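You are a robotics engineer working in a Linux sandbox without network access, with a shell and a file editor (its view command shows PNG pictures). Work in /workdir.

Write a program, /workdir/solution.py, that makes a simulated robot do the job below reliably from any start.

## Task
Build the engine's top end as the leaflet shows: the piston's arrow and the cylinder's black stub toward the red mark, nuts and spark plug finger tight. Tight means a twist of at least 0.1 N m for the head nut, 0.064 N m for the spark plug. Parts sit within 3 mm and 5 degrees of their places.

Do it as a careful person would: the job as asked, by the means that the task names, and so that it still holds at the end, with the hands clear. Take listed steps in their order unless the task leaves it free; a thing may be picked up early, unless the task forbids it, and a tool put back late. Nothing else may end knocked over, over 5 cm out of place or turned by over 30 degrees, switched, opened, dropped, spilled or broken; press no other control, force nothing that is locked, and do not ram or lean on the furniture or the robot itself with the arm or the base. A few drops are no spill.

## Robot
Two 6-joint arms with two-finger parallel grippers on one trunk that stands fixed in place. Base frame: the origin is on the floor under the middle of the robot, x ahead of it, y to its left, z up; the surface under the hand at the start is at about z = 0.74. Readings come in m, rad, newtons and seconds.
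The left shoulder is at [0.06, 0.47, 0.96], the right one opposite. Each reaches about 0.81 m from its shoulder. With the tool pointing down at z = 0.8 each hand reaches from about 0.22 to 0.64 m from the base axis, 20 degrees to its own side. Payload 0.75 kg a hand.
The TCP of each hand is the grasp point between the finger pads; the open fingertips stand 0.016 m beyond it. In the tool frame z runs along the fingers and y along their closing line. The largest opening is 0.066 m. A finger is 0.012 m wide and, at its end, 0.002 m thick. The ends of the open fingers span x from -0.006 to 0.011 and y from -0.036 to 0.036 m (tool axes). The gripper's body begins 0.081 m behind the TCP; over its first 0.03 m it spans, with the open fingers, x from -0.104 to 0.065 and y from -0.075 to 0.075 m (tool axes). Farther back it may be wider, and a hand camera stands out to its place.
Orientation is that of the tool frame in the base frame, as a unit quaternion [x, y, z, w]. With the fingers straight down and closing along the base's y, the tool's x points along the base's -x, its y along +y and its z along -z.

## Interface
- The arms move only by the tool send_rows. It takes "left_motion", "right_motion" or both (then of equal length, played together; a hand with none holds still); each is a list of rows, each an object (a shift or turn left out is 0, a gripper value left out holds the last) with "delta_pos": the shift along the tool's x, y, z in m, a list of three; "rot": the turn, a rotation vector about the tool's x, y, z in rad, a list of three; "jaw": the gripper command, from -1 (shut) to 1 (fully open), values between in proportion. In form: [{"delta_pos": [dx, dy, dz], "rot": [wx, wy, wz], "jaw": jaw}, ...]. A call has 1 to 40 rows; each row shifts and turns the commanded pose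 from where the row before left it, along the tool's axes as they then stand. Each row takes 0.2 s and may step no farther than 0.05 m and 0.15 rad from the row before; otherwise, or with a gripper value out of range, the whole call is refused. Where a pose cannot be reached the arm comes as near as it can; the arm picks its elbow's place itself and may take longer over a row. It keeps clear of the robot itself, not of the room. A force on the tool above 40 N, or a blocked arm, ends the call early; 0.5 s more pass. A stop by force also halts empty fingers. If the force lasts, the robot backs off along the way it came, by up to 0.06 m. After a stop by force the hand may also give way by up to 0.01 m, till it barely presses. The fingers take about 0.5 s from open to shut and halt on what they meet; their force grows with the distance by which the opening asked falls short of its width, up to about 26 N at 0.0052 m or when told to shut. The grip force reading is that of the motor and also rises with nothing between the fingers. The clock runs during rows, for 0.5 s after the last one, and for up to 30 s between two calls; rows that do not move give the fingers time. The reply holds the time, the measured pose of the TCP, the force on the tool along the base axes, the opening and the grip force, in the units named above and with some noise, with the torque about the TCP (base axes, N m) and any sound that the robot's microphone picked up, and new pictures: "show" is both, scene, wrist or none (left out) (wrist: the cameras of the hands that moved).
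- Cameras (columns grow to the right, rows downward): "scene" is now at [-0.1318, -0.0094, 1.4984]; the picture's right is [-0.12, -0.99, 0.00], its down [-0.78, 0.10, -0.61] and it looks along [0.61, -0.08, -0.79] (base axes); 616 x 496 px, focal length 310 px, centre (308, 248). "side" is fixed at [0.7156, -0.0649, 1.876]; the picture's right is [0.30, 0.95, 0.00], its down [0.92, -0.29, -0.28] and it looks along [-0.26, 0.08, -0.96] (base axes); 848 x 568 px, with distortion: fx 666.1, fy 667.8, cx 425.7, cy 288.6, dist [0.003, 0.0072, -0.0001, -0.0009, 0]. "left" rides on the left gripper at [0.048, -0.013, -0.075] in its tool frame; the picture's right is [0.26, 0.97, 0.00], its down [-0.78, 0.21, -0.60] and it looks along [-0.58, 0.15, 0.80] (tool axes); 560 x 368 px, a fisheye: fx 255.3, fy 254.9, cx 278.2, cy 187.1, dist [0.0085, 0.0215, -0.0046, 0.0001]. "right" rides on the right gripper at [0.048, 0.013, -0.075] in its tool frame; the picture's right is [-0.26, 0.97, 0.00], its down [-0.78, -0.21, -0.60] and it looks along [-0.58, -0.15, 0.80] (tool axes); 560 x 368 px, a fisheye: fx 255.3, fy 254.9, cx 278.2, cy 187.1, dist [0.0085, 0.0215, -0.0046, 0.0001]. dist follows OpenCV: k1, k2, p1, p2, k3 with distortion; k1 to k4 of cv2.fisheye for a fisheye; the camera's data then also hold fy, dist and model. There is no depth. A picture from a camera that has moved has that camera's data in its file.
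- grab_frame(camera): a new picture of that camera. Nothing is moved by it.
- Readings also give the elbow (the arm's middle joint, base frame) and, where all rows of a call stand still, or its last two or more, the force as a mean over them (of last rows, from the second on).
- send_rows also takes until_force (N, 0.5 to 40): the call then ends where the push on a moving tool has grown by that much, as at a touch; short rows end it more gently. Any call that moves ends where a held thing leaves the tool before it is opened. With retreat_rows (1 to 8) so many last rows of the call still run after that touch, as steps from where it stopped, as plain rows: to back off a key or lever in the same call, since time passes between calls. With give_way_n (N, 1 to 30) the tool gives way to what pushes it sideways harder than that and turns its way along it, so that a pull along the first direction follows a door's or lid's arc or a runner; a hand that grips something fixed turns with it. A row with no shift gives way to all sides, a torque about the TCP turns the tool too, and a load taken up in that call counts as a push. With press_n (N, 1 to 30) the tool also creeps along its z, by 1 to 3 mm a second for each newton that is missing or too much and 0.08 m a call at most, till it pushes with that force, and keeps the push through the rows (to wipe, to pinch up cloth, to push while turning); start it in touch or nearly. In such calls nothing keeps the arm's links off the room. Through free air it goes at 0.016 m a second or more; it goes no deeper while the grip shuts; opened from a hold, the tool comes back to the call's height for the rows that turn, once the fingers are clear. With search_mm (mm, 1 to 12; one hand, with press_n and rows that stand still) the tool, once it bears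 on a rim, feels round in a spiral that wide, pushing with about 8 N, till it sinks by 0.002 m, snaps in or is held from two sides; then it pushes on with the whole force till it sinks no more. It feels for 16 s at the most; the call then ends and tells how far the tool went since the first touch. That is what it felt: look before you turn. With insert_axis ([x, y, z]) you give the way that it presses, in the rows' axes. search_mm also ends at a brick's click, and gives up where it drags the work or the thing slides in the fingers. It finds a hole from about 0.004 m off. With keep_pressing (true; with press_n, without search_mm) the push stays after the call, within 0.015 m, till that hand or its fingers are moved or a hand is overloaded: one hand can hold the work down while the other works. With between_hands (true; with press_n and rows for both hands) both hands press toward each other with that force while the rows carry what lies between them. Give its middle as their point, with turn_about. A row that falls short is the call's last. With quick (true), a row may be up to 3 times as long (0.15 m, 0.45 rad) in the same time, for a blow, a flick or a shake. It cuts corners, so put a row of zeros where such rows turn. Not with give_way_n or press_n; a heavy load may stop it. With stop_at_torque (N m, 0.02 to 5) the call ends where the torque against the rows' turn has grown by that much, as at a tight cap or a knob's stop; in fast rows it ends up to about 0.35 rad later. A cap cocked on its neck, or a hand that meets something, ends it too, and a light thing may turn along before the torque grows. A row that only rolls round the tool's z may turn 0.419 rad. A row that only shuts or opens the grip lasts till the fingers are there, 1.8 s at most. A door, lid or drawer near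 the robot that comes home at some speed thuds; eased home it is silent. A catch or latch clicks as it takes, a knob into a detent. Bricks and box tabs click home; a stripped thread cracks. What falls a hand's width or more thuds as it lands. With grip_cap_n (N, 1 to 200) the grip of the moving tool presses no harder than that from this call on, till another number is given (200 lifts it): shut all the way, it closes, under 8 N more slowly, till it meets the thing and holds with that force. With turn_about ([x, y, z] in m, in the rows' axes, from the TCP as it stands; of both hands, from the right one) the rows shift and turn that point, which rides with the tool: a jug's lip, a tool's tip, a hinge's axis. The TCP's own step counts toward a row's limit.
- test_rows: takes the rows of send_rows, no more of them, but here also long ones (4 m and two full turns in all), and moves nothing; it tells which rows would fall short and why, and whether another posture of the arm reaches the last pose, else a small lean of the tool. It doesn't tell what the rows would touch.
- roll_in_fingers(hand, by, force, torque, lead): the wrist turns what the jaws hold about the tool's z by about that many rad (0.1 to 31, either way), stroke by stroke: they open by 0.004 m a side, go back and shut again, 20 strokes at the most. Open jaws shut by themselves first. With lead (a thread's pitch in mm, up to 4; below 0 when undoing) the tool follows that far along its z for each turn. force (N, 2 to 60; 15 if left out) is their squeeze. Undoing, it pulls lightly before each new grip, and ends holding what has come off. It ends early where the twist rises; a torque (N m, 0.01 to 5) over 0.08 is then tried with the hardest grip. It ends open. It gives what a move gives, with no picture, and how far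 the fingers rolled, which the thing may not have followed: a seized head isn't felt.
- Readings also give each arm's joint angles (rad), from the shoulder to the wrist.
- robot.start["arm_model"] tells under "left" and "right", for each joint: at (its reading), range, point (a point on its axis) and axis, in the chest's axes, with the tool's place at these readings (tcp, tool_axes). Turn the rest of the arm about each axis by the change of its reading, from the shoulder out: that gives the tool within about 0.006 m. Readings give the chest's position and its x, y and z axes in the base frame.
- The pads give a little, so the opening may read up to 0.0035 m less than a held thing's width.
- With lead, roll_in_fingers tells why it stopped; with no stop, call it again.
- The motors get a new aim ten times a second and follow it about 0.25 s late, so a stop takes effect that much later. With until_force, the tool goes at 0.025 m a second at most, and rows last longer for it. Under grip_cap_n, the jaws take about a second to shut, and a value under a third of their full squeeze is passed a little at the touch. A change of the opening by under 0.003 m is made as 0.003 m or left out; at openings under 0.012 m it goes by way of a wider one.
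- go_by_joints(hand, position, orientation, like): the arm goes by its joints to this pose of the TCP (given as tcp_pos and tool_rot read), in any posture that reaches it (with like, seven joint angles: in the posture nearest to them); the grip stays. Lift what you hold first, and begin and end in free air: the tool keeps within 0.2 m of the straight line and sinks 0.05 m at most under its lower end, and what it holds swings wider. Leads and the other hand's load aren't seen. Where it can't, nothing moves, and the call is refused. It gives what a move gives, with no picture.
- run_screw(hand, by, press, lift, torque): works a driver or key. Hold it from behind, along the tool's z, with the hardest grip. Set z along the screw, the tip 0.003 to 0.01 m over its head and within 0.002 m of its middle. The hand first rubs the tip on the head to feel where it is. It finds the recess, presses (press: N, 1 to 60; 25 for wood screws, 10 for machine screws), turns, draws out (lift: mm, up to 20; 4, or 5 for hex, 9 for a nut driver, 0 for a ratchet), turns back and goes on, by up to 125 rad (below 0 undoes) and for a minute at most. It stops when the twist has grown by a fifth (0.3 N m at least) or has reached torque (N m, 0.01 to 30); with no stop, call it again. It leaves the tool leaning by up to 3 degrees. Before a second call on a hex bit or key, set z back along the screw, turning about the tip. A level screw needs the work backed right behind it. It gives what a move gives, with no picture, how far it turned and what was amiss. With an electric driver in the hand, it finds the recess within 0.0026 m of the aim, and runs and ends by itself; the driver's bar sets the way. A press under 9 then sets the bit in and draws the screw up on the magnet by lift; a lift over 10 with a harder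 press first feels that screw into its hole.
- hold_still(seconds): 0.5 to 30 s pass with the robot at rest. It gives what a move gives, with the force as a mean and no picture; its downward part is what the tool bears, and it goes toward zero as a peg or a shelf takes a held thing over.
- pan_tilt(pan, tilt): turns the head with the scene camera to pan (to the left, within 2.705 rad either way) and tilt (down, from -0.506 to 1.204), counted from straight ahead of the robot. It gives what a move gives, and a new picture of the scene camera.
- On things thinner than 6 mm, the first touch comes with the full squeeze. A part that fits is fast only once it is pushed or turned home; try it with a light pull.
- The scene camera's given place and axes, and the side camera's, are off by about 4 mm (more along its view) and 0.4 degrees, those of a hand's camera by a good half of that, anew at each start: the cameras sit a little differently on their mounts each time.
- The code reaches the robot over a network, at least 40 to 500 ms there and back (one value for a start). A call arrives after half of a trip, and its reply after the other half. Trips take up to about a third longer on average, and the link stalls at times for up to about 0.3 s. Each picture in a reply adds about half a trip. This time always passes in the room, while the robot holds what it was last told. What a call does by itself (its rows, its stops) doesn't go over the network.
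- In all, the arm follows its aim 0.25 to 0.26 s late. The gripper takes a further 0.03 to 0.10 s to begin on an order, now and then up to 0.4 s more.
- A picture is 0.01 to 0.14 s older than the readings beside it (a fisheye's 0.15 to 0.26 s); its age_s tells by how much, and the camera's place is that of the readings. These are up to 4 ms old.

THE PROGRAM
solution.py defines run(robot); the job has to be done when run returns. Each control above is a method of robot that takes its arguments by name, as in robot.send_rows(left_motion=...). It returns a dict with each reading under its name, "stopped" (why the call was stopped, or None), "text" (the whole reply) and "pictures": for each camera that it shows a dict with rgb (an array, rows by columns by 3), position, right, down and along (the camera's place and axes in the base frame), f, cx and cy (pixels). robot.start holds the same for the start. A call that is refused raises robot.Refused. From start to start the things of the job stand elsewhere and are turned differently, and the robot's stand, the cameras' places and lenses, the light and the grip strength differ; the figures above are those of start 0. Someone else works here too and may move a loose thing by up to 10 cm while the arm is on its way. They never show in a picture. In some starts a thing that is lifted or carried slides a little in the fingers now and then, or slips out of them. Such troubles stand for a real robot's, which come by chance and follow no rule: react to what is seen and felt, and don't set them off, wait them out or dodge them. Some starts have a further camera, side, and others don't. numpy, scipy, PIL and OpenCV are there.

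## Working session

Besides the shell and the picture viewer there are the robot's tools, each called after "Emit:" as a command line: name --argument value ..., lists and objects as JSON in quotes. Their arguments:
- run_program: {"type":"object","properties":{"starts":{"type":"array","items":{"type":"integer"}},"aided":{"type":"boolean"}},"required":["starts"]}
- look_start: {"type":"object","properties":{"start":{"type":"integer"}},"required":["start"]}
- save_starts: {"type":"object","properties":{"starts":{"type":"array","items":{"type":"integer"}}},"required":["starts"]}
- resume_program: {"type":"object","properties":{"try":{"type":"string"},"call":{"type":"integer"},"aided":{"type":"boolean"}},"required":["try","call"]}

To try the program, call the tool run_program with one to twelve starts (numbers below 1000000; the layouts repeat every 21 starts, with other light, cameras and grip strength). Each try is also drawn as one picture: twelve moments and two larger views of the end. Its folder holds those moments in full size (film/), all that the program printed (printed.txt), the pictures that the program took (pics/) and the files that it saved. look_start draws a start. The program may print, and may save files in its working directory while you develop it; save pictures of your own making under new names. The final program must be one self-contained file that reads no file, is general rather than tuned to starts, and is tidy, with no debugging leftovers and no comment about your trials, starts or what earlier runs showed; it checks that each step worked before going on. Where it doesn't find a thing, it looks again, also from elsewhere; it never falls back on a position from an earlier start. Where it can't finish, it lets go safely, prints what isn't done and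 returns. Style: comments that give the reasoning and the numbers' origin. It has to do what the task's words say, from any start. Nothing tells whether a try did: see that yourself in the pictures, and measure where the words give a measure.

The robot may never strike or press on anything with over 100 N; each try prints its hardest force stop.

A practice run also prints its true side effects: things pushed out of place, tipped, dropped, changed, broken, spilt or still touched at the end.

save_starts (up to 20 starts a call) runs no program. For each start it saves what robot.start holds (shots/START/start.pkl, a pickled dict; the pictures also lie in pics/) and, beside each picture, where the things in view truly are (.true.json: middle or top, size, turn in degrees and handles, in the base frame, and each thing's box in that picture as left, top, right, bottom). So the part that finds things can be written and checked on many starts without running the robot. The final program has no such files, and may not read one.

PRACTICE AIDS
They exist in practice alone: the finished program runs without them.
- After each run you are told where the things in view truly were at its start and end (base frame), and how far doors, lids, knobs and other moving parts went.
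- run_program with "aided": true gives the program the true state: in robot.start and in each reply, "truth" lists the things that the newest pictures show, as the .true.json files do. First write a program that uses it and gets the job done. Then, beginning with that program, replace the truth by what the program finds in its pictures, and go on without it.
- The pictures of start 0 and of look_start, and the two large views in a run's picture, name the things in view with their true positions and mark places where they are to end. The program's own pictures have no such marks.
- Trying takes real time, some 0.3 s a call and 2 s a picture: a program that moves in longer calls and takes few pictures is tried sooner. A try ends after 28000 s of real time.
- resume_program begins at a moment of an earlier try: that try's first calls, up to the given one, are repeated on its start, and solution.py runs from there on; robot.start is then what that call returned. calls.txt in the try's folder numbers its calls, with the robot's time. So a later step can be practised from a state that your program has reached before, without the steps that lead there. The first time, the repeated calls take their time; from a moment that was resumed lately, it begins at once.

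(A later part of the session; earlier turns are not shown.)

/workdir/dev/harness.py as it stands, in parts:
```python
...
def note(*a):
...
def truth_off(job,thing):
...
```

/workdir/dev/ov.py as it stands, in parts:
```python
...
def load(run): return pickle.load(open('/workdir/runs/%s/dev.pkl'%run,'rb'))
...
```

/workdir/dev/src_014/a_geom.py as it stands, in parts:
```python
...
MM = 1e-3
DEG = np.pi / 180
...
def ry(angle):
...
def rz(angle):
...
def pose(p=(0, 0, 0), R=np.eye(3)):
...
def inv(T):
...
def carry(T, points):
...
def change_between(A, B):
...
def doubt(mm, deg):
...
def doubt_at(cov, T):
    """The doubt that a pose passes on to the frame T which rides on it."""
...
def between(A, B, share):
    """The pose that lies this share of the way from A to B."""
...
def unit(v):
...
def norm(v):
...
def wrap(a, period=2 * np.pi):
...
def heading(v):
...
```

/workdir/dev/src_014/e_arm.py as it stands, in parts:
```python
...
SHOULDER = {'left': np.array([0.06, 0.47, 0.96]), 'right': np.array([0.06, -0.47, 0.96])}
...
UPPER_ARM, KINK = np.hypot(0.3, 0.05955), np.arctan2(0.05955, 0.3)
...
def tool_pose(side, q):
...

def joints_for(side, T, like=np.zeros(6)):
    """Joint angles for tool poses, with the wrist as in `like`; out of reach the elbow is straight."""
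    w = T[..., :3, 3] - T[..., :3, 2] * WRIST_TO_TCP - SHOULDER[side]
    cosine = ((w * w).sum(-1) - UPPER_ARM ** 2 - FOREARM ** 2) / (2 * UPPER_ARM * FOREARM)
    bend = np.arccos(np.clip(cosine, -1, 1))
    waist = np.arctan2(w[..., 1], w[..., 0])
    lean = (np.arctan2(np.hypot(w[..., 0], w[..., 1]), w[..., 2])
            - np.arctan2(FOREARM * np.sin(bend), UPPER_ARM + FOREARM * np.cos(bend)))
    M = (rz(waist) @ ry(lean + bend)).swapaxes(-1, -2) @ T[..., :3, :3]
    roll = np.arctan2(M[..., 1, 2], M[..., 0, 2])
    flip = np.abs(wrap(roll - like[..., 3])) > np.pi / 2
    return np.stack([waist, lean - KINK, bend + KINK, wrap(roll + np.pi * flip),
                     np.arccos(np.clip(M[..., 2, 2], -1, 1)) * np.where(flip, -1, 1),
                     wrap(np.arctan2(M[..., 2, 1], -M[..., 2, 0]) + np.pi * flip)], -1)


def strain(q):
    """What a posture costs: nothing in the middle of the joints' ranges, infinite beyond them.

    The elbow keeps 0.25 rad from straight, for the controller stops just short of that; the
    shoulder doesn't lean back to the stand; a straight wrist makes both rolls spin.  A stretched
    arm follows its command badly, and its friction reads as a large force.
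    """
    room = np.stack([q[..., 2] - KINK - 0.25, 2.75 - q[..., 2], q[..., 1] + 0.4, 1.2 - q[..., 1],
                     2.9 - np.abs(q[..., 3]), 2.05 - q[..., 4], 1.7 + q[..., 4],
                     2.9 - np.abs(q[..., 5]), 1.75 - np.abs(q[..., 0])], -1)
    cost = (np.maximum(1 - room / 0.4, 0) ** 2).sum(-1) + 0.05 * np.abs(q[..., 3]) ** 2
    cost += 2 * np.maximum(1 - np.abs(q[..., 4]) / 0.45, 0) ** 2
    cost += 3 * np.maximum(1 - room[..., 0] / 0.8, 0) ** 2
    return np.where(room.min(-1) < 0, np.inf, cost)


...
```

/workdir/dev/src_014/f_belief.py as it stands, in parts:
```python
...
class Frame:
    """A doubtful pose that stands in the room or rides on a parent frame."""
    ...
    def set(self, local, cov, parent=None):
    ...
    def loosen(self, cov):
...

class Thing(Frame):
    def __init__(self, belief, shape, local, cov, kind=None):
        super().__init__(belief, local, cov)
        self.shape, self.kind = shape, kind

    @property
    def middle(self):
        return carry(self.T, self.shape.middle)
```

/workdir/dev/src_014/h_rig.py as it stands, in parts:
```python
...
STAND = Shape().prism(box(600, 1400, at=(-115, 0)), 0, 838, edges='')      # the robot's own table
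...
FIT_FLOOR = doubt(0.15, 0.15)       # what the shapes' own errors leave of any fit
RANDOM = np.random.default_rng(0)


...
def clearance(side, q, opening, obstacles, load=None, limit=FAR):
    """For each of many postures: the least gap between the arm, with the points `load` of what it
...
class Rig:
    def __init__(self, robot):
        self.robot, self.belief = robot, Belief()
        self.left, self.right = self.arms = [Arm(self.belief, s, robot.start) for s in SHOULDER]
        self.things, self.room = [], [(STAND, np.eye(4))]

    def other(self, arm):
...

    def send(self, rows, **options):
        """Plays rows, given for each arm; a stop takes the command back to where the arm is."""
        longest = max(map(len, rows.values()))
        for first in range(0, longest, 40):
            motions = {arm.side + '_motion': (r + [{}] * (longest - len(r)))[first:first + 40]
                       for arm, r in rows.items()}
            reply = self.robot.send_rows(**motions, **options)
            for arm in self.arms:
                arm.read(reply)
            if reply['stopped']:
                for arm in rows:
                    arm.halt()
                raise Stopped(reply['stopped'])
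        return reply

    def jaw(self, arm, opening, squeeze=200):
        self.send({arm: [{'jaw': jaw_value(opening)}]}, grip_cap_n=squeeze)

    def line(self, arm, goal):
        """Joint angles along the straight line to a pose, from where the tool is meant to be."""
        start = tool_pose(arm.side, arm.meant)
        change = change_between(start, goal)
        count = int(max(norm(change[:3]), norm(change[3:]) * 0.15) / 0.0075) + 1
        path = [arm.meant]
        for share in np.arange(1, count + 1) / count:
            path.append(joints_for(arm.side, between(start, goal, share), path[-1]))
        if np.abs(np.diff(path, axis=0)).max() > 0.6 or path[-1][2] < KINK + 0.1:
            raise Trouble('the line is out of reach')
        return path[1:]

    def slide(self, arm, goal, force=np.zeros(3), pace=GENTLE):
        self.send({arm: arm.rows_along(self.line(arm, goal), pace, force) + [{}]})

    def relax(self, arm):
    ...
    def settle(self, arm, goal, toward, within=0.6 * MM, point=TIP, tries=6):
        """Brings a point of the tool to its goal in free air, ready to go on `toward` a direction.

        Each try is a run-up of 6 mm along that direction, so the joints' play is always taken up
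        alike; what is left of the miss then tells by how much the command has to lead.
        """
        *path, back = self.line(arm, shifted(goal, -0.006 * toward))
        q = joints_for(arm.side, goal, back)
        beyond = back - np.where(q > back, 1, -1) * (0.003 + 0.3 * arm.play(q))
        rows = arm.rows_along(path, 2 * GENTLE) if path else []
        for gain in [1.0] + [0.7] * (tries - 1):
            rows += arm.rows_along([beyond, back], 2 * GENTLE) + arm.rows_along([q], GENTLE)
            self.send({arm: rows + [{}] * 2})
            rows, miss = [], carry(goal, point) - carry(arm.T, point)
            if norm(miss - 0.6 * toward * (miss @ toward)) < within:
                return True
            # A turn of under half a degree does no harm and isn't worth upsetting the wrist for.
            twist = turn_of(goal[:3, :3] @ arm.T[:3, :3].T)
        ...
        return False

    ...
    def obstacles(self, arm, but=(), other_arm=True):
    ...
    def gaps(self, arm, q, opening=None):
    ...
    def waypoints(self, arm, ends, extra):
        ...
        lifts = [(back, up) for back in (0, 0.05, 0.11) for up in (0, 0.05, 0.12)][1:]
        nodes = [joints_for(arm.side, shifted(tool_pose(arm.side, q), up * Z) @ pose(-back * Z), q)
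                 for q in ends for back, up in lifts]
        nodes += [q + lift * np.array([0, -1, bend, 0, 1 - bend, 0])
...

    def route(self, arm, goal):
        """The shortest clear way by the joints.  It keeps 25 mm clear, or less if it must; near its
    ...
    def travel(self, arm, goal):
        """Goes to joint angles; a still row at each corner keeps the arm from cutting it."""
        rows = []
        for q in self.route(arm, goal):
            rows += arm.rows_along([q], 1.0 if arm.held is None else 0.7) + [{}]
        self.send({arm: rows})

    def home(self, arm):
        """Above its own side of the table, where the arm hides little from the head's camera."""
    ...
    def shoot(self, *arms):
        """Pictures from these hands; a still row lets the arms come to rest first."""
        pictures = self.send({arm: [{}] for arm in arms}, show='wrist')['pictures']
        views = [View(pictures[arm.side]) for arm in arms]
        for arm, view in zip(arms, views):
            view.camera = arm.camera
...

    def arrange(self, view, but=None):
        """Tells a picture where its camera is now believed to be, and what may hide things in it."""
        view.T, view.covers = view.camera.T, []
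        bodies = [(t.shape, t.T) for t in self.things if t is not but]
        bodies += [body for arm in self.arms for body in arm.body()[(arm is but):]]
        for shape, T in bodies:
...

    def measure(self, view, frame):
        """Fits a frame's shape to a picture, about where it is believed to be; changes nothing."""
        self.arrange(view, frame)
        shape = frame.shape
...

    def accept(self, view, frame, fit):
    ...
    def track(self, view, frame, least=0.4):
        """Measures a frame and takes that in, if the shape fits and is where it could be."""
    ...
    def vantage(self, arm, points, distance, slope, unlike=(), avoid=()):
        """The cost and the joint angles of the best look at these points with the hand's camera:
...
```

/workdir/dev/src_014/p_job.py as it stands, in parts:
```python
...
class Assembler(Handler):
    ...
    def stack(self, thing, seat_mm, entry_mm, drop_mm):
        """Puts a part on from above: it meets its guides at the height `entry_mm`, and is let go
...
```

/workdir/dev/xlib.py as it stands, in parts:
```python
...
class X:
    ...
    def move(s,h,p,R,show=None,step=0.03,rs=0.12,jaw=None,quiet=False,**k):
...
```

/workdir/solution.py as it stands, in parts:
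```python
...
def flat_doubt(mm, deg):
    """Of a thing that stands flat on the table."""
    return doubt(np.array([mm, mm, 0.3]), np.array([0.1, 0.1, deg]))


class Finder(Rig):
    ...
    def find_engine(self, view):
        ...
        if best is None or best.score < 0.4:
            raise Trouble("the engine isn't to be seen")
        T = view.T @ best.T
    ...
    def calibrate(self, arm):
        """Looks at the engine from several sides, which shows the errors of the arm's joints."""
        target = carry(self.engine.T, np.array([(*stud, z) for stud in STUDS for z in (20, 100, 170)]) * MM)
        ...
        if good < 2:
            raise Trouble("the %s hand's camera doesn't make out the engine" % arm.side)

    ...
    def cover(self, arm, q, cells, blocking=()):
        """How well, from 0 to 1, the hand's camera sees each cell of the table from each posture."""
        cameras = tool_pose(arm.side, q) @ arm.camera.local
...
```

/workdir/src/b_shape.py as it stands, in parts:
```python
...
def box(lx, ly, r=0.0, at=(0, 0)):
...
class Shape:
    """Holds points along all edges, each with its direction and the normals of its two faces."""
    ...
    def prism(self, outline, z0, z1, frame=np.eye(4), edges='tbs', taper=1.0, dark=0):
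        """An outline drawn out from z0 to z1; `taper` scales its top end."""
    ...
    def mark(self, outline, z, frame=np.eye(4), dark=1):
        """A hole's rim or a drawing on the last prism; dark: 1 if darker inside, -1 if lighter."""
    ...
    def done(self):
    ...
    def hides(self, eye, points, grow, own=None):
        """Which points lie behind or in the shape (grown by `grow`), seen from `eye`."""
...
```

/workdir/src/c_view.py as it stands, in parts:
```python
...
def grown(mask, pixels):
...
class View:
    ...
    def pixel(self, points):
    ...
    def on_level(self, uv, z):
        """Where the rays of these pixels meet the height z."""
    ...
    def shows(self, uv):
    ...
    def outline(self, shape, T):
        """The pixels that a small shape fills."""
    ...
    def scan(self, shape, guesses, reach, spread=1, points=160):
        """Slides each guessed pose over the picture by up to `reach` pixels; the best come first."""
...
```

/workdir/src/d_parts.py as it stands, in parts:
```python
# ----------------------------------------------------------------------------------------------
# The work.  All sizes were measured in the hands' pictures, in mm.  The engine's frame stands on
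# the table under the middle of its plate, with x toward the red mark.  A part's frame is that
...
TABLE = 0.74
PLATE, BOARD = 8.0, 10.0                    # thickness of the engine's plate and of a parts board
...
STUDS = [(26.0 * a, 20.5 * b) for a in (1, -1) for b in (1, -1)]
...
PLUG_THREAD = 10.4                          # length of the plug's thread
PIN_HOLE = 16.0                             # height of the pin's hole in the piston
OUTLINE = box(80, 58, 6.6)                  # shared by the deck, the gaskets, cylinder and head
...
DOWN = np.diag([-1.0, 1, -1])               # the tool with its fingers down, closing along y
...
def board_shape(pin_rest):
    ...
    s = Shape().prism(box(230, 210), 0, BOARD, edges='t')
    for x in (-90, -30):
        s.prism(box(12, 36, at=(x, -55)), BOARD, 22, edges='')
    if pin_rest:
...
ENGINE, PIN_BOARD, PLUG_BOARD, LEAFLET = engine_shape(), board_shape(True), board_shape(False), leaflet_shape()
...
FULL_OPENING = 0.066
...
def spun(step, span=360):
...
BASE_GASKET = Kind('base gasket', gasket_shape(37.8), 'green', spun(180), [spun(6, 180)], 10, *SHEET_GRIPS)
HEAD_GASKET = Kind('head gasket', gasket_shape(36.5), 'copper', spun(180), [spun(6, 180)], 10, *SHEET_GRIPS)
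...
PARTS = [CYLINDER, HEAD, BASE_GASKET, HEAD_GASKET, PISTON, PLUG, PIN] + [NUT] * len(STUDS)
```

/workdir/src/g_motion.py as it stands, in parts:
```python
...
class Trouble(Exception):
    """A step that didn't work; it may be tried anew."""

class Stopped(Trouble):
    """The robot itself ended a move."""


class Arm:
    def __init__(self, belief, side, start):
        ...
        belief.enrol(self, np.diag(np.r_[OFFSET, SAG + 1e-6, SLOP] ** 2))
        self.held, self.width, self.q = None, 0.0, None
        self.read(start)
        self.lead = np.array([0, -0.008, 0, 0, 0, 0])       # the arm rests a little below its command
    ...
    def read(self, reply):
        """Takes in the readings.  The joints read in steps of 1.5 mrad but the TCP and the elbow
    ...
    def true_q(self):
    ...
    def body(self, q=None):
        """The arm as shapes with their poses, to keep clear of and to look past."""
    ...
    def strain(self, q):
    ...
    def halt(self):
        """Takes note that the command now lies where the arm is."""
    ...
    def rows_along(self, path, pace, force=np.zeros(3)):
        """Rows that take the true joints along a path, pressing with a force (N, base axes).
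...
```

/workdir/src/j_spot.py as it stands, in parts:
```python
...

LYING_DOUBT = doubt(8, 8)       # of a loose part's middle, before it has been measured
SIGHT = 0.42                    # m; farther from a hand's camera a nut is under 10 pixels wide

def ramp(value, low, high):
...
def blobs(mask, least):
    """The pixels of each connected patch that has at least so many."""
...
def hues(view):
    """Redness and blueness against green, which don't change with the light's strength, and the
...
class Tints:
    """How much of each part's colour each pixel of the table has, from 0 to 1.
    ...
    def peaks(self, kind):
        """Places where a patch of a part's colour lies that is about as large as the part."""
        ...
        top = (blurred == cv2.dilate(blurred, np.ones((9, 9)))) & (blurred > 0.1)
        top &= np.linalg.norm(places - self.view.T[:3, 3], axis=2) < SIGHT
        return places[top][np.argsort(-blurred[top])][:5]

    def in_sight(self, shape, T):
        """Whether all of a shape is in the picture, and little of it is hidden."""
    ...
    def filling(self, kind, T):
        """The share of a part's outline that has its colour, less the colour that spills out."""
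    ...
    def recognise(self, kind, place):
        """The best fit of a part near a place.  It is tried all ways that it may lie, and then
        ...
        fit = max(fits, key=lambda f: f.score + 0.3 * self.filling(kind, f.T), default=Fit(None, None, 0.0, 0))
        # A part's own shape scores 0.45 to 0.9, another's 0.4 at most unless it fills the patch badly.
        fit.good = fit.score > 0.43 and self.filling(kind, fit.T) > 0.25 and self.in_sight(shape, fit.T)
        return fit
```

```bash
cd /workdir; grep "stroke\|set on\|turned\|pulled\|grip nut" runs/014_start5/notes.txt | cut -c1-300 | tail -26; sed -n '/===== plug/,$p' runs/014_start1/notes.txt | cut -c1-200
```

```text
 438 1088 grip nut right at[ 1. -1.  9.] az-60 p40 width 0.0122 off [-0.3 -0.1 -0.1 -0.4 0.5 0.2] [-0.6 -0.6 0.6 -0.1 0.5 0.2]
 441 1093 first stroke 1.683 0 -170
 451 1121 set on [-0.6 0.8 -1.1 2.3 1.5 -0.3] TRUE [ 27.  18. 178.] yaw 70.0 tilt 0 est-true [1.7 0.6 1.9]
 452 1128 turned [0.6 0.1 -1.9 0.0 -0.1 -60.3] 0.0122
 454 1131 pulled [1.0 1.2 -1.2 3.2 -0.3 -60.3] TRUE [ 27.  17. 178.] yaw 10.0 tilt 0 est-true [2.1 1.7 1.8] 0.0122
 457 1137 strokes 1.162 1 -170 at[ 1.  0. 11.] az0 p40
 468 1174 stroke 0 off [0.2 -0.4 0.3 -0.2 0.2 0.2] 12.2/-0.01 end [1.0 0.4 0.4 0.2 0.2 -0.1] z 171.3 yaw -1 TRUE [ 27.  17. 178.] yaw -1
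 470 1189 stroke 1 off [-0.3 0.3 0.9 -0.1 0.4 0.2] 12.2/-0.05 end [0.8 0.2 0.7 -0.2 0.3 -0.5] z 170.9 yaw 0 TRUE [ 27.  17. 177.] yaw 13
 472 1204 stroke 2 off [1.0 0.0 1.2 0.0 0.3 0.0] 12.2/-0.02 end [1.7 0.3 1.2 0.2 0.7 -0.3] z 170.5 yaw 0 TRUE [ 27.  18. 177.] yaw 10
 475 1220 stroke 3 off [-0.3 -0.0 0.1 0.0 0.0 -0.2] 12.2/-0.05 end [0.6 0.3 -0.1 0.0 0.6 -0.2] z 170 yaw -1 TRUE [ 27.  18. 176.] yaw -1
 477 1236 stroke 4 off [0.7 0.6 0.4 -0.1 0.2 0.1] 12.2/-0.01 end [1.5 0.4 1.0 0.1 0.7 -0.4] z 169.6 yaw 0 TRUE [ 27.  17. 176.] yaw 13
 479 1250 stroke 5 off [0.2 -0.7 -0.1 -0.2 0.1 -0.0] 12.2/-0.03 end [0.9 0.2 0.1 0.0 0.8 -0.6] z 169.2 yaw 0 TRUE [ 27.  18. 176.] yaw 10
 482 1266 stroke 6 off [-0.1 -0.8 0.8 -0.2 0.0 -0.0] 12.2/-0.01 end [0.9 0.4 1.0 0.0 0.9 -0.7] z 168.8 yaw -1 TRUE [ 27.  18. 175.] yaw -1
 484 1282 stroke 7 off [-0.3 -0.7 -0.1 -0.0 0.0 0.0] 12.2/-0.00 end [0.3 0.3 0.2 -0.2 0.9 -0.8] z 168.4 yaw 0 TRUE [ 27.  18. 175.] yaw 13
 486 1297 stroke 8 off [-0.6 -0.2 1.2 -0.1 0.1 -0.0] 12.2/-0.05 end [0.5 0.5 1.2 -0.1 0.9 -0.7] z 168 yaw 0 TRUE [ 27.  18. 174.] yaw 10
 489 1313 stroke 9 off [-0.2 0.7 0.4 0.0 0.0 0.0] 12.2/-0.03 end [0.5 0.4 0.6 0.1 0.9 -0.7] z 167.6 yaw -0 TRUE [ 27.  18. 174.] yaw -1
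 491 1329 stroke 10 off [-1.4 -0.3 -0.1 0.1 0.1 0.0] 12.2/-0.06 end [-0.4 0.2 0.1 -0.2 0.8 -0.6] z 167.2 yaw 0 TRUE [ 27.  18. 174.] yaw 13
 493 1344 stroke 11 off [-0.3 0.6 -0.3 -0.2 0.1 -0.1] 12.2/-0.04 end [0.5 0.3 -0.1 -0.2 1.0 -0.7] z 166.8 yaw 0 TRUE [ 27.  18. 173.] yaw 10
 496 1359 stroke 12 off [-0.5 -0.2 -0.1 0.0 -0.1 0.1] 12.2/-0.03 end [0.1 0.3 0.2 -0.3 0.8 -0.7] z 166.3 yaw -1 TRUE [ 27.  18. 173.] yaw -1
 498 1375 stroke 13 off [-0.4 0.3 0.6 0.0 0.0 -0.0] 12.2/-0.08 end [0.2 0.2 0.5 -0.0 0.9 -0.8] z 165.8 yaw 0 TRUE [ 27.  18. 172.] yaw 13
 500 1390 stroke 14 off [-0.5 -0.7 0.1 -0.1 -0.0 -0.1] 12.2/-0.04 end [0.4 0.1 0.4 -0.2 1.0 -0.8] z 165.4 yaw 0 TRUE [ 27.  18. 172.] yaw 11
 503 1406 stroke 15 off [1.2 -1.2 0.3 0.0 -0.1 -0.0] 12.2/-0.02 end [1.7 0.2 0.4 -0.1 0.9 -0.6] z 165.1 yaw -0 TRUE [ 27.  18. 171.] yaw -1
 505 1422 stroke 16 off [0.0 0.2 0.4 -0.0 0.1 0.2] 12.2/-0.04 end [0.7 0.2 0.5 -0.1 1.0 -0.8] z 164.7 yaw 0 TRUE [ 27.  18. 171.] yaw 13
 507 1437 stroke 17 off [-0.3 0.8 0.6 0.1 0.1 -0.0] 13.5/-0.00 end [1.7 0.3 0.4 -0.2 1.1 -0.9] z 164.2 yaw 0 TRUE [ 27.  18. 171.] yaw 55
 510 1453 stroke 18 off [0.6 -0.1 1.5 0.1 -0.1 -0.1] 12.0/0.00 end [6.2 0.8 -3.0 0.3 1.3 -0.8] z 164.4 yaw -18 TRUE [ 27.  18. 171.] yaw 51
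 545 1580 ===== plug
 549 1592   fit 549_right plug 0.23 n89 s4.3 BAD [-1.7 -2.8 8.3 -13.1 27.2 5.9]
 551 1599   fit 551_right plug 0.28 n89 s7.3 BAD [-9.5 9.7 6.2 6.0 29.7 34.6]
 553 1608   fit 553_right plug 0.07 n126 s1.0 BAD [-0.5 1.4 -1.4 1.0 3.3 -5.3]
 555 1615   fit 555_right plug 0.09 n94 s1.0 BAD [-0.0 1.9 -1.3 1.7 -1.6 7.0]
 555 1615 TROUBLE the plug isn't where it was
 559 1626   fit 559_right plug 0.18 n89 s4.1 BAD [-0.1 -1.5 7.4 -19.3 16.9 -49.2]
 561 1633   fit 561_right plug 0.28 n105 s6.1 BAD [-8.0 5.9 7.9 -27.5 8.6 -24.9]
 563 1643   fit 563_right plug 0.06 n127 s1.0 BAD [-0.4 1.3 -1.6 0.4 4.2 -3.9]
 565 1651   fit 565_right plug 0.08 n99 s1.1 BAD [0.3 2.1 -1.3 1.7 -2.0 7.6]
 565 1651 TROUBLE the plug isn't where it was
 565 1651 EXC Trouble("the plug isn't where it was") at inspect:1358 < fetch:1540 < start_thread:1795 < screw:1889 < <lambda>:2031 < main:2038
 565 1651 END cpu 64.86
```

```bash
cd /workdir; grep -v "  fit" runs/014_start13/notes.txt | tail -9 | cut -c1-230; python - <<'E'
import pickle,numpy as np,glob
np.set_printoptions(precision=3,suppress=True,linewidth=200)
D=pickle.load(open('runs/014_start13/dev.pkl','rb'))
for s in D['sends'][-6:]: print(s['call'],s['side'],s['q'],s['aim'],s['rows'])
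for r in sorted(glob.glob('runs/01[34]_*')):
    D=pickle.load(open(r+'/dev.pkl','rb'))
    d=np.array([np.abs(s['q']-s['aim']).max() for s in D['sends']]); print(r,np.sort(d)[-4:], min(s['q'][2] for s in D['sends']))
E
grep -B3 -A3 "out of reach" runs/013*/notes.txt | cut -c1-220
```

```text
  28   63 SWEEP 028_right 0.7406 0.7091
  31   69 SWEEP 031_right 0.6457 0.6073
  33   76 TEXT left hand out of reach, approached as far as the arm can: row 7 (row 7: the arm is stretched; short by 0.019 m and 0.052 rad)
  34   76 SWEEP 034_left 0.4939 0.4329
  35   79 STOPPED stopped in row 4 (left hand): the force on the tool passed its limit at 42 N (the readings are from after the stop); the commanded pose is now the measured one
  35   79 TEXT stops so far: 1, the hardest at 42 N
  35   79 TEXT stopped in row 4 (left hand): the force on the tool passed its limit at 42 N (the readings are from after the stop); the commanded pose is now the measured one
  35   79 EXC Stopped('stopped in row 4 (left hand): the force on the tool passed its limit at 42 N (the readings are from after the stop); the commanded pose is now the measured one') at send:1024 < send:1952 < travel:1133 < swee
  35   79 END cpu 6.386
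30 right [ 1.225  0.587  1.148 -0.253  1.222  1.086] [ 1.223  0.591  1.152 -0.247  1.218  1.079] 17
31 right [ 1.225  0.587  1.149 -0.253  1.222  1.086] [ 1.223  0.591  1.152 -0.247  1.218  1.079] 1
32 right [ 0.194 -0.359  2.103 -0.072  1.053  0.279] [ 0.201 -0.373  2.104 -0.079  1.056  0.291] 15
33 left [-0.889  1.074  0.297 -0.024  1.336 -0.613] [-0.387  0.596  1.121 -0.148  1.526 -0.777] 8
34 left [-0.887  1.102  0.296 -0.026  1.36  -0.623] [-0.387  0.596  1.121 -0.148  1.526 -0.777] 1
35 left [-0.907  1.145  0.25   0.054  1.359 -0.621] [-0.907  1.145  0.25   0.054  1.359 -0.621] 13
runs/013_start1 [0.047 0.047 0.062 0.063] 0.5068340385659962
runs/013_start13 [0.036 0.036 0.037 0.037] 0.6011792812861344
runs/013_start3 [0.035 0.036 0.036 0.038] 0.4748489197185781
runs/013_start5 [0.041 0.042 0.052 0.054] 0.7077396894969479
runs/013_start6 [0.039 0.039 0.039 0.039] 0.632659250426256
runs/013_start8 [0.032 0.032 0.045 0.045] 0.7113930535972002
runs/014_start0 [0.037 0.041 0.042 0.044] 0.629014953518275
runs/014_start1 [0.042 0.042 0.044 0.044] 0.6448498641126698
runs/014_start13 [1.081 1.083 1.083 1.091] 0.25031609128052945
runs/014_start2 [0.057 0.057 0.105 0.105] 0.6467094947906297
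runs/014_start3 [0.039 0.039 0.046 0.046] 0.6342601123506761
runs/014_start5 [0.045 0.047 0.047 0.048] 0.7236322670557048
runs/014_start6 [0.031 0.034 0.052 0.053] 0.5884064077606341
runs/014_start8 [0.049 0.049 0.05  0.051] 0.7681660806018459
```

```bash
cd /workdir; python - <<'E'
import pickle,numpy as np,glob
np.set_printoptions(precision=3,suppress=True,linewidth=200)
D=pickle.load(open('runs/014_start13/dev.pkl','rb'))
for s in D['sends']:
    if s['side']=='left' and s['call']>8: print(s['call'],s['side'],s['q0'],s['q'],s['aim'],s['rows'],s['reply']['left_tcp_pos'])
E
sed -n 30,36p runs/014_start13/calls.txt | cut -c1-400
```

```text
9 left [-1.236  0.687  1.081  0.493  1.152 -1.227] [-1.236  0.687  1.081  0.493  1.152 -1.227] [-1.237  0.657  1.088  0.497  1.148 -1.228] 1 [0.3318, -0.048, 0.9221]
10 left [-1.236  0.687  1.081  0.493  1.152 -1.227] [-0.942  0.452  2.126 -0.078 -0.51   0.079] [-0.944  0.437  2.13  -0.09  -0.519  0.086] 12 [0.3722, 0.0537, 0.8548]
11 left [-0.942  0.452  2.126 -0.078 -0.51   0.079] [-0.942  0.452  2.126 -0.077 -0.511  0.078] [-0.944  0.437  2.13  -0.09  -0.519  0.086] 1 [0.372, 0.0538, 0.8549]
12 left [-0.942  0.452  2.126 -0.077 -0.511  0.078] [-0.7    0.19   2.129  0.04  -0.009 -0.087] [-0.184 -0.373  2.092  0.053  1.082 -0.177] 12 [0.429, 0.159, 0.9045]
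23 left [-0.698  0.181  2.124  0.038 -0.003 -0.089] [-0.698  0.181  2.124  0.037 -0.    -0.091] [-0.182 -0.37   2.088  0.053  1.083 -0.179] 2 [0.4304, 0.1589, 0.9096]
26 left [-0.698  0.179  2.122  0.037  0.    -0.091] [-0.698  0.18   2.122  0.037 -0.    -0.091] [-0.182 -0.37   2.088  0.053  1.083 -0.179] 2 [0.4312, 0.1586, 0.9111]
29 left [-0.698  0.179  2.12   0.037  0.001 -0.091] [-0.698  0.179  2.119  0.035  0.002 -0.091] [-0.182 -0.37   2.088  0.053  1.083 -0.179] 2 [0.4316, 0.1582, 0.9123]
33 left [-0.698  0.177  2.118  0.033  0.003 -0.087] [-0.889  1.074  0.297 -0.024  1.336 -0.613] [-0.387  0.596  1.121 -0.148  1.526 -0.777] 8 [0.4792, -0.0531, 0.9291]
34 left [-0.889  1.074  0.297 -0.024  1.336 -0.613] [-0.887  1.102  0.296 -0.026  1.36  -0.623] [-0.387  0.596  1.121 -0.148  1.526 -0.777] 1 [0.4761, -0.0486, 0.9089]
35 left [-0.887  1.102  0.296 -0.026  1.36  -0.623] [-0.907  1.145  0.25   0.054  1.359 -0.621] [-0.907  1.145  0.25   0.054  1.359 -0.621] 13 [0.4806, -0.0502, 0.8973]
30 68.2 s send_rows
31 69.1 s send_rows
32 73.3 s send_rows
33 75.6 s send_rows
34 76.5 s send_rows
35 78.6 s send_rows
```

```bash
cd /workdir; python - <<'E'
import re
def sub(f,a,b,n=1):
    s=open(f).read(); assert a in s,(f,a); open(f,'w').write(s.replace(a,b) if n==0 else s.replace(a,b,n))
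# arm: one branch of the wrist only
sub('src/e_arm.py','''def joints_for(side, T, like=np.zeros(6)):
    """Joint angles for tool poses, with the wrist as in `like`; out of reach the elbow is straight."""''','''def joints_for(side, T):
    """Joint angles for tool poses; out of reach the elbow is straight."""''')
sub('src/e_arm.py','''    roll = np.arctan2(M[..., 1, 2], M[..., 0, 2])
    flip = np.abs(wrap(roll - like[..., 3])) > np.pi / 2
    return np.stack([waist, lean - KINK, bend + KINK, wrap(roll + np.pi * flip),
                     np.arccos(np.clip(M[..., 2, 2], -1, 1)) * np.where(flip, -1, 1),
                     wrap(np.arctan2(M[..., 2, 1], -M[..., 2, 0]) + np.pi * flip)], -1)''','''    return np.stack([waist, lean - KINK, bend + KINK, np.arctan2(M[..., 1, 2], M[..., 0, 2]),
                     np.arccos(np.clip(M[..., 2, 2], -1, 1)), np.arctan2(M[..., 2, 1], -M[..., 2, 0])], -1)''')
sub('src/e_arm.py','''    shoulder doesn't lean back to the stand; a straight wrist makes both rolls spin.  A stretched
    arm follows its command badly, and its friction reads as a large force.''','''    shoulder doesn't lean back to the stand; the wrist stays bent, for the controller can't take it
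    through straight.  A stretched arm follows badly, and its friction reads as a large force.''')
sub('src/e_arm.py','2.05 - q[..., 4], 1.7 + q[..., 4],','2.05 - q[..., 4], q[..., 4] - 0.2,')
sub('src/e_arm.py','''    cost += 2 * np.maximum(1 - np.abs(q[..., 4]) / 0.45, 0) ** 2
''','')
sub('src/f_belief.py','''class Thing(Frame):
    def __init__(self, belief, shape, local, cov, kind=None):
        super().__init__(belief, local, cov)
        self.shape, self.kind = shape, kind
''','''class Thing(Frame):
    """`trust` rises with each sighting and falls with each miss; at 0 its place isn't known."""

    def __init__(self, belief, shape, kind=None):
        super().__init__(belief, np.eye(4), doubt(1, 1))
        self.shape, self.kind, self.trust = shape, kind, 0
''')
sub('src/g_motion.py','''class Stopped(Trouble):
    """The robot itself ended a move."""


''','')
sub('src/g_motion.py','''        self.held, self.width, self.q = None, 0.0, None
''','''        self.held, self.grasp, self.width = None, None, 0.0     # a part, its pose in the tool's frame
        self.q = None
''')
f='src/h_rig.py'
sub(f,'''        self.things, self.room = [], [(STAND, np.eye(4))]
''','''        self.engine, *self.boards, self.leaflet = self.fixtures = [
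            Thing(self.belief, shape) for shape in (ENGINE, PIN_BOARD, PLUG_BOARD, LEAFLET)]
        self.parts = [Thing(self.belief, kind.shape, kind) for kind in PARTS]
        self.room = [(STAND, np.eye(4))]

    @property
    def things(self):
        return [thing for thing in self.fixtures + self.parts if thing.trust]

    @property
    def loose(self):
        return [part for part in self.parts if part.trust and part.parent is None]
''')
s=open(f).read(); a=s.index('    def send('); b=s.index('    def jaw(')
s=s[:a]+'''    def send(self, rows, **options):
        """Plays rows, given for each arm, and tells whether they ran to their end.  A stop takes
        the command back to where the arm is."""
        longest = max(map(len, rows.values()))
        for first in range(0, longest, 40):
            motions = {arm.side + '_motion': (r + [{}] * (longest - len(r)))[first:first + 40]
                       for arm, r in rows.items()}
            self.reply = self.robot.send_rows(**motions, **options)
            for arm in self.arms:
                arm.read(self.reply)
            if self.reply['stopped']:
                break
        # No push that is asked for bends a joint by 0.15 rad; that arm has given up on the way.
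        halted = [arm for arm in rows if self.reply['stopped'] or np.abs(arm.aim - arm.q).max() > 0.15]
        for arm in halted:
            arm.halt()
        for arm in self.arms:
            if arm.held is not None and arm.opening < arm.width - 0.005:
                part, arm.held = arm.held, None
                part.set(part.T, LYING_DOUBT)
                part.trust = 0
                raise Trouble('the %s has slipped out' % part.kind.name)
        return not halted

'''+s[b:]
s=s.replace('''        path = [arm.meant]
        for share in np.arange(1, count + 1) / count:
            path.append(joints_for(arm.side, between(start, goal, share), path[-1]))
''','''        path = [joints_for(arm.side, between(start, goal, k / count)) for k in range(count + 1)]
''')
s=s.replace('''        self.send({arm: arm.rows_along(self.line(arm, goal), pace, force) + [{}]})
''','''        for _ in range(2):      # the joints' friction alone may pass for the force that stops a move
            if self.send({arm: arm.rows_along(self.line(arm, goal), pace, force) + [{}]}):
                return
''')
s=s.replace("q = joints_for(arm.side, goal, back)","q = joints_for(arm.side, goal)")
s=s.replace('''            self.send({arm: rows + [{}] * 2})
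            rows, miss = [], carry(goal, point) - carry(arm.T, point)
''','''            ended = self.send({arm: rows + [{}] * 2})
            rows, miss = [], carry(goal, point) - carry(arm.T, point)
            if not ended:
                continue
''')
s=s.replace("@ pose(-back * Z), q)\n","@ pose(-back * Z))\n")
s=s.replace('''        rows = []
        for q in self.route(arm, goal):
            rows += arm.rows_along([q], 1.0 if arm.held is None else 0.7) + [{}]
        self.send({arm: rows})
''','''        for pace in (1.0 if arm.held is None else 0.7, 0.4, 0.3):
            rows = [row for q in self.route(arm, goal) for row in arm.rows_along([q], pace) + [{}]]
            if self.send({arm: rows}):
                return
        raise Trouble("the %s arm is stopped on its way" % arm.side)
''')
s=s.replace('''        pictures = self.send({arm: [{}] for arm in arms}, show='wrist')['pictures']
        views = [View(pictures[arm.side]) for arm in arms]
''','''        self.send({arm: [{}] for arm in arms}, show='wrist')
        views = [View(self.reply['pictures'][arm.side]) for arm in arms]
''')
s=s.replace('''    def arrange(self, view, but=None):''','''    def arrange(self, view, but=()):''').replace('''for t in self.things if t is not but]
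        bodies += [body for arm in self.arms for body in arm.body()[(arm is but):]]''','''for t in self.things if t not in but]
        bodies += [body for arm in self.arms for body in arm.body()[(arm in but):]]''').replace("self.arrange(view, frame)","self.arrange(view, [frame])")
open(f,'w').write(s)

f='src/j_spot.py'
s=open(f).read()
s=s.replace('''LYING_DOUBT = doubt(8, 8)       # of a loose part's middle, before it has been measured
''','')
s=s.replace('''        top &= np.linalg.norm(places - self.view.T[:3, 3], axis=2) < SIGHT
        return places[top][np.argsort(-blurred[top])][:5]
''','''        return places[top][np.argsort(-blurred[top])][:6]

    def take(self, shape, T):
        self.taken |= grown(self.view.outline(shape, T), 3)
''')
s=s.replace('''        # A part's own shape scores 0.45 to 0.9, another's 0.4 at most unless it fills the patch badly.
        fit.good = fit.score > 0.43 and self.filling(kind, fit.T) > 0.25 and self.in_sight(shape, fit.T)
''','''        # A part's own shape scores 0.45 to 0.9, another's 0.4 at most unless it fills the patch
        # badly.  Glare takes the colour from a metal, so a high score makes up for some filling.
        fit.good = (fit.score > 0.42 and fit.score + 0.4 * self.filling(kind, fit.T) > 0.62
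                    and self.in_sight(shape, fit.T))
''')
open(f,'w').write(s)
sub('src/h_rig.py','RANDOM = np.random.default_rng(0)\n','''LYING_DOUBT = doubt(8, 8)           # of a loose part, before it has been measured
RANDOM = np.random.default_rng(0)
''')
E
cat > /workdir/src/k_find.py <<'E'

# ----------------------------------------------------------------------------------------------
# Finding things: the fixtures with the head's camera, the parts with those of the hands.
# ----------------------------------------------------------------------------------------------

HEAD_DOUBT = doubt(np.array([4, 4, 8]), 0.45)       # of the head's camera, as the interface tells
HEAD_POSES = [(0.0, 0.95), (-0.25, 1.0), (0.2, 0.85)]       # pan and tilt for further looks
WALL = Shape().prism(box(2000, 100, at=(0, -50)), 0, 1500, edges='').done()
SURE = 2                # the highest trust


def flat_doubt(mm, deg):
    """Of a thing that stands flat on the table."""
    return doubt(np.array([mm, mm, 0.3]), np.array([0.1, 0.1, deg]))


def all_round(marks, offset):
    """Poses on the table that have their point `offset` (mm) under one of the marks."""
    return [T for x, y, _ in marks for T in pose((x, y, TABLE), spun(6)) @ pose(-np.r_[offset, 0] * MM)]


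def nearest_turn(kind, T, to):
    """Of the poses that are the same as T for this kind of part, that nearest to another."""
    poses = T @ kind.turns
    return poses[np.einsum('nij,ij->n', poses[:, :3, :3], to[:3, :3]).argmax()]


def apart(kind, A, B):
    """By how far, and by what angle, two poses of a part differ."""
    turned = change_between(nearest_turn(kind, A, B), B)[3:]
    return norm(carry(A, kind.shape.middle) - carry(B, kind.shape.middle)), norm(turned)


class Finder(Rig):
    def __init__(self, robot):
        super().__init__(robot)
        self.head_camera = Frame(self.belief, np.eye(4), HEAD_DOUBT)
        self.bounds = None      # the least and the most x and y at which parts may lie

    def park(self, arm):
        if norm(arm.true_q - self.home(arm)) > 0.1:
            self.travel(arm, self.home(arm))

    def open_hand(self, arm):
        """Wide open, the fingers hide least from the hand's camera."""
        if arm.opening < FULL_OPENING - 0.006:
            if self.gaps(arm, arm.true_q[None], FULL_OPENING)[0] < 0.008:
                self.park(arm)
            self.jaw(arm, FULL_OPENING)

    # -- The fixtures ----------------------------------------------------------------------------

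    def survey(self):
        """Finds what stands on the table from the head; what is missing is looked for anew."""
        for arm in self.arms:
            self.park(arm)
        for turned in [None] + HEAD_POSES:
            reply = (self.robot.grab_frame(camera='scene') if turned is None
                     else self.robot.pan_tilt(pan=turned[0], tilt=turned[1]))
            self.read_overview(View(reply['pictures']['scene']))
            if all(thing.trust for thing in self.fixtures):
                return
        if not self.engine.trust:
            raise Trouble("the engine isn't to be seen")

    def read_overview(self, view):
        view.camera = self.head_camera
        view.camera.set(view.told, HEAD_DOUBT)
        if self.engine.trust:
            self.track(view, self.engine, 0.35)
        else:
            red, green, blue = np.moveaxis(view.soft, 2, 0)
            marks = [view.on_level(pixels.mean(0), TABLE + PLATE * MM)
                     for pixels in blobs((red > 1.9 * green) & (green < 1.45 * blue) & (red > 60), 6)]
            marks = [mark for mark in marks if 0.25 < mark[0] < 0.75 and abs(mark[1]) < 0.5]
            if not self.find_fixture(view, self.engine, all_round(marks, (71.5, 0)), 2):
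                return
            self.find_table(view)
        if not self.leaflet.trust:
            guesses = [pose((x, y, TABLE), rz(a * DEG)) for x in self.engine.T[0, 3] + np.arange(0.12, 0.4, 0.03)
                       for y in np.arange(-0.3, 0.5, 0.05) for a in range(-30, 31, 5)]
            self.find_fixture(view, self.leaflet, guesses, 8, 1)
        for board, gasket in zip(self.boards, (BASE_GASKET, HEAD_GASKET)):
            if not board.trust:
                self.arrange(view)
                marks = Tints(view, self.bounds, self.engine.T).peaks(gasket)
                self.find_fixture(view, board, all_round(marks, GASKET_REST), 3)

    def find_fixture(self, view, thing, guesses, reach, spread=0):
        """Takes the best of these poses on the table, if its edges fit."""
        self.arrange(view, [thing])
        found = view.scan(thing.shape, [inv(view.T) @ T for T in guesses], reach, spread)
        fits = [view.fit(thing.shape, T, flat_doubt(10, 5), width=1.7) for _, T in found[:8]]
        best = max(fits, key=lambda fit: fit.score * min(fit.count, 150), default=None)
        if best is not None and best.score > 0.4:
            T = view.T @ best.T
            thing.set(pose((*T[:2, 3], TABLE), rz(heading(T[:3, 0]))), flat_doubt(12, 3))
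            thing.trust = SURE * self.track(view, thing, 0.35).good
        note('fixture', len(guesses), best and best.score, best and best.count, thing.T[:3, 3], heading(thing.T[:3, 0]) / DEG, thing.trust)  #D
        return thing.trust

    def find_table(self, view):
        """The table's near edge and, with the wall beside it, its right edge.  Its rim is wooden
        too, and seems to lie up to 25 mm farther out.  No hand reaches beyond x = 0.78."""
        view.T = view.camera.T
        wood = view.on_level(max(blobs(hues(view)[2], 1), key=len), TABLE)
        near, right = np.percentile(wood[np.abs(wood[:, 1]) < 0.4, 0], 0.3), np.percentile(wood[:, 1], 0.1)
        self.bounds = np.array([(near + 0.025, right + 0.02), (0.78, 0.5)])
        self.room.append((WALL, pose((0.5, right, 0))))

    def calibrate(self, arm):
        """Looks at the engine from several sides, which shows the errors of the arm's joints."""
        target = carry(self.engine.T, np.array([(*stud, z) for stud in STUDS for z in (20, 100, 170)]) * MM)
        rays, good = [], 0
        for distance, slope in ((0.3, 50), (0.24, 35), (0.24, 65), (0.22, 45), (0.3, 55), (0.26, 40)):
            cost, q = self.vantage(arm, target, distance, slope * DEG, rays)
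            if good < 4 and np.isfinite(cost):
                self.travel(arm, q)
                view, = self.shoot(arm)
                rays.append(view.camera.T[:3, 2])
                good += self.track(view, self.engine).good
        self.park(arm)
        if good < 2:
            raise Trouble("the %s hand's camera doesn't make out the engine" % arm.side)

    # -- The parts -------------------------------------------------------------------------------

    def adopt(self, view, part, fit):
        part.set(view.T @ fit.T, doubt_at(LYING_DOUBT, pose(-part.shape.middle)))
        self.accept(view, part, fit)
        part.trust = 1

    def glance(self, view, chief=None):
        """Checks the loose parts that are in plain sight, and looks for those that are missing.
        The part `chief` is told afresh where it is thought to lie; that fit is returned."""
        for thing in [self.engine] + self.boards:
            if thing.trust:
                thing.loosen(flat_doubt(1, 0.3) * (thing is not self.engine))
                self.track(view, thing)
        self.arrange(view, self.loose)
        tints, told = Tints(view, self.bounds, self.engine.T), None
        for part in self.loose:
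            if part is not chief:
                if tints.in_sight(part.shape, inv(view.T) @ part.T):
                    part.trust = min(part.trust + (1 if self.track(view, part).good else -1), SURE)
                if part.trust:
                    tints.take(part.shape, inv(view.T) @ part.T)
        if chief is not None:
            told = tints.recognise(chief.kind, chief.middle)
            if told.good:
                tints.take(chief.shape, told.T)
        for kind in dict.fromkeys(PARTS):
            missing = [part for part in self.parts if part.kind is kind and not part.trust]
            for place in tints.peaks(kind) if missing else ():
                if missing and norm(place - view.T[:3, 3]) < SIGHT:
                    fit = tints.recognise(kind, place)
                    if fit.good:
                        self.adopt(view, missing[0], fit)
                        note('  spotted', view.pic.get('name'), kind.name, '%.2f' % fit.score, truth_off(self, missing[0]))  #D
                        tints.take(missing.pop(0).shape, fit.T)
        return told

    def cover(self, arm, q, cells, blocking=()):
        """How well, from 0 to 1, the hand's camera sees each cell of the table from each posture."""
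        cameras = tool_pose(arm.side, q) @ arm.camera.local
        local = carry(inv(cameras), cells)
        distance = np.linalg.norm(local, axis=2)
        quality = ramp(SIGHT - distance, 0, 0.12) * arm.lens.shows(arm.lens.pixel(local))
        # At slopes under 40 degrees things hide each other.
        quality *= cameras[:, None, 2, 3] - TABLE > np.sin(40 * DEG) * distance
        for shape, T in blocking:
            for row, camera in zip(quality, cameras):
                row[shape.hides(carry(inv(T), camera[:3, 3]), carry(inv(T), cells), 0.004)] = 0
        return quality

    def outlooks(self, arm):
        """Postures with the hand 0.2 m over the table, clear of anything that may lie there."""
        places = [np.array([x, y, TABLE + 0.2]) for x in np.arange(0.22, 0.66, 0.07)
                  for y in np.arange(-0.54, 0.5, 0.08)]
        q = joints_for(arm.side, np.array([
            pose(p, rz(heading(p - SHOULDER[arm.side]) + a * DEG) @ ry(-pitch * DEG) @ DOWN)
            for p in places for a in (-50, 0, 50) for pitch in (-10, 15, 35)]))
        q = q[arm.strain(q) < 2.5]
        return q[clearance(arm.side, q, FULL_OPENING, self.obstacles(arm, other_arm=False)) > 0.025]

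    def search(self, wanted, pictures):
        """Looks over the table until these parts are found, first round where they last were.
        Each picture is taken from where most of what is still unseen is in sight."""
        x, y = np.meshgrid(*(np.arange(a, b, 0.02) for a, b in self.bounds.T))
        cells = np.c_[x.ravel(), y.ravel(), np.full(x.size, TABLE + 0.015)]
        # Parts are laid out round the engine, and moved or dropped by 0.1 m at most.
        unseen = np.exp(-(np.linalg.norm(cells - self.engine.T[:3, 3], axis=1) / 0.5) ** 2)
        for part in wanted:
            unseen += 10 * (np.linalg.norm((cells - part.middle)[:, :2], axis=1) < 0.13)
        postures = {arm: self.outlooks(arm) for arm in self.arms if arm.held is None}
        qualities = {arm: self.cover(arm, q, cells) for arm, q in postures.items()}
        last = None
        for _ in range(pictures):
            if all(part.trust for part in wanted):
                return
            tall, options = [(t.shape, t.T) for t in self.things if t.shape.high[2] > 0.03], []
            for arm, quality in qualities.items():
                few = np.argsort(-quality @ unseen)[:30]
                quality[few] = np.minimum(quality[few], self.cover(arm, postures[arm][few], cells, tall))
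                options += [(quality[k] @ unseen * (1 if arm is last else 0.6), arm, k) for k in few]
            _, last, k = max(options, key=lambda option: option[0])
            self.park(self.other(last))
            self.open_hand(last)
            self.travel(last, postures[last][k])
            self.glance(*self.shoot(last))
            unseen *= 1 - 0.8 * qualities[last][k]
            qualities[last][k] *= 0.3

    def inspect(self, part):
        """Looks closely from different sides, until two looks agree on how a part lies."""
        kind, distance = part.kind, 0.115 + part.shape.radius
        arm = min((a for a in self.arms if a.held is None), key=lambda a: 4 * norm(part.middle - SHOULDER[a.side])
                  + self.vantage(a, carry(part.T, kind.skin), distance, 55 * DEG)[0])
        self.park(self.other(arm))
        self.open_hand(arm)
        rays, good = [], 0
        for look, slope in enumerate((55, 40, 65, 45, 55)):
            cost, q = self.vantage(arm, carry(part.T, kind.skin), distance, slope * DEG, rays[-2:])
            if np.isinf(cost) or look > good + 2:
                break
            self.travel(arm, q)
            view, = self.shoot(arm)
            rays.append(unit(part.middle - view.camera.T[:3, 3]))
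            fit = self.glance(view, part)
            note('  inspect', view.pic.get('name'), kind.name, '%.2f' % fit.score, fit.good, fit.good and np.array(apart(kind, view.T @ fit.T, part.T)) / [MM, DEG])  #D
            if fit.good:
                shift, angle = apart(kind, view.T @ fit.T, part.T)
                if good and shift < 0.008 and angle < 25 * DEG and self.track(view, part).good:
                    part.trust = SURE
                    return
                self.adopt(view, part, fit)
                good += 1
        part.trust = 0

    def locate(self, part):
        """Finds out just how a loose part lies now, wherever it has got to."""
        for _ in range(4):
            self.search([part], 18)
            if not part.trust:
                # It may have been taken for another part, so all are looked for anew.
                for other in self.loose:
                    other.trust = 0
                self.search([part] + [p for p in self.parts if not p.trust], 18)
            if not part.trust:
                break
            self.inspect(part)
            if part.trust:
                return
        raise Trouble("the %s isn't to be found" % part.kind.name)
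E
python - <<'E'
s=open('/workdir/src/d_parts.py').read()
s=s.replace("PIN_HOLE = 16.0 ","GASKET_REST = (-60, -55)                    # where on its board a gasket lies, on two blocks\nPIN_HOLE = 16.0 ")
s=s.replace('''    for x in (-90, -30):
        s.prism(box(12, 36, at=(x, -55)), BOARD, 22, edges='')''','''    for x in (-30, 30):
        s.prism(box(12, 36, at=np.add(GASKET_REST, (x, 0))), BOARD, 22, edges='')''')
open('/workdir/src/d_parts.py','w').write(s)
E
```

```text
(no output)
```

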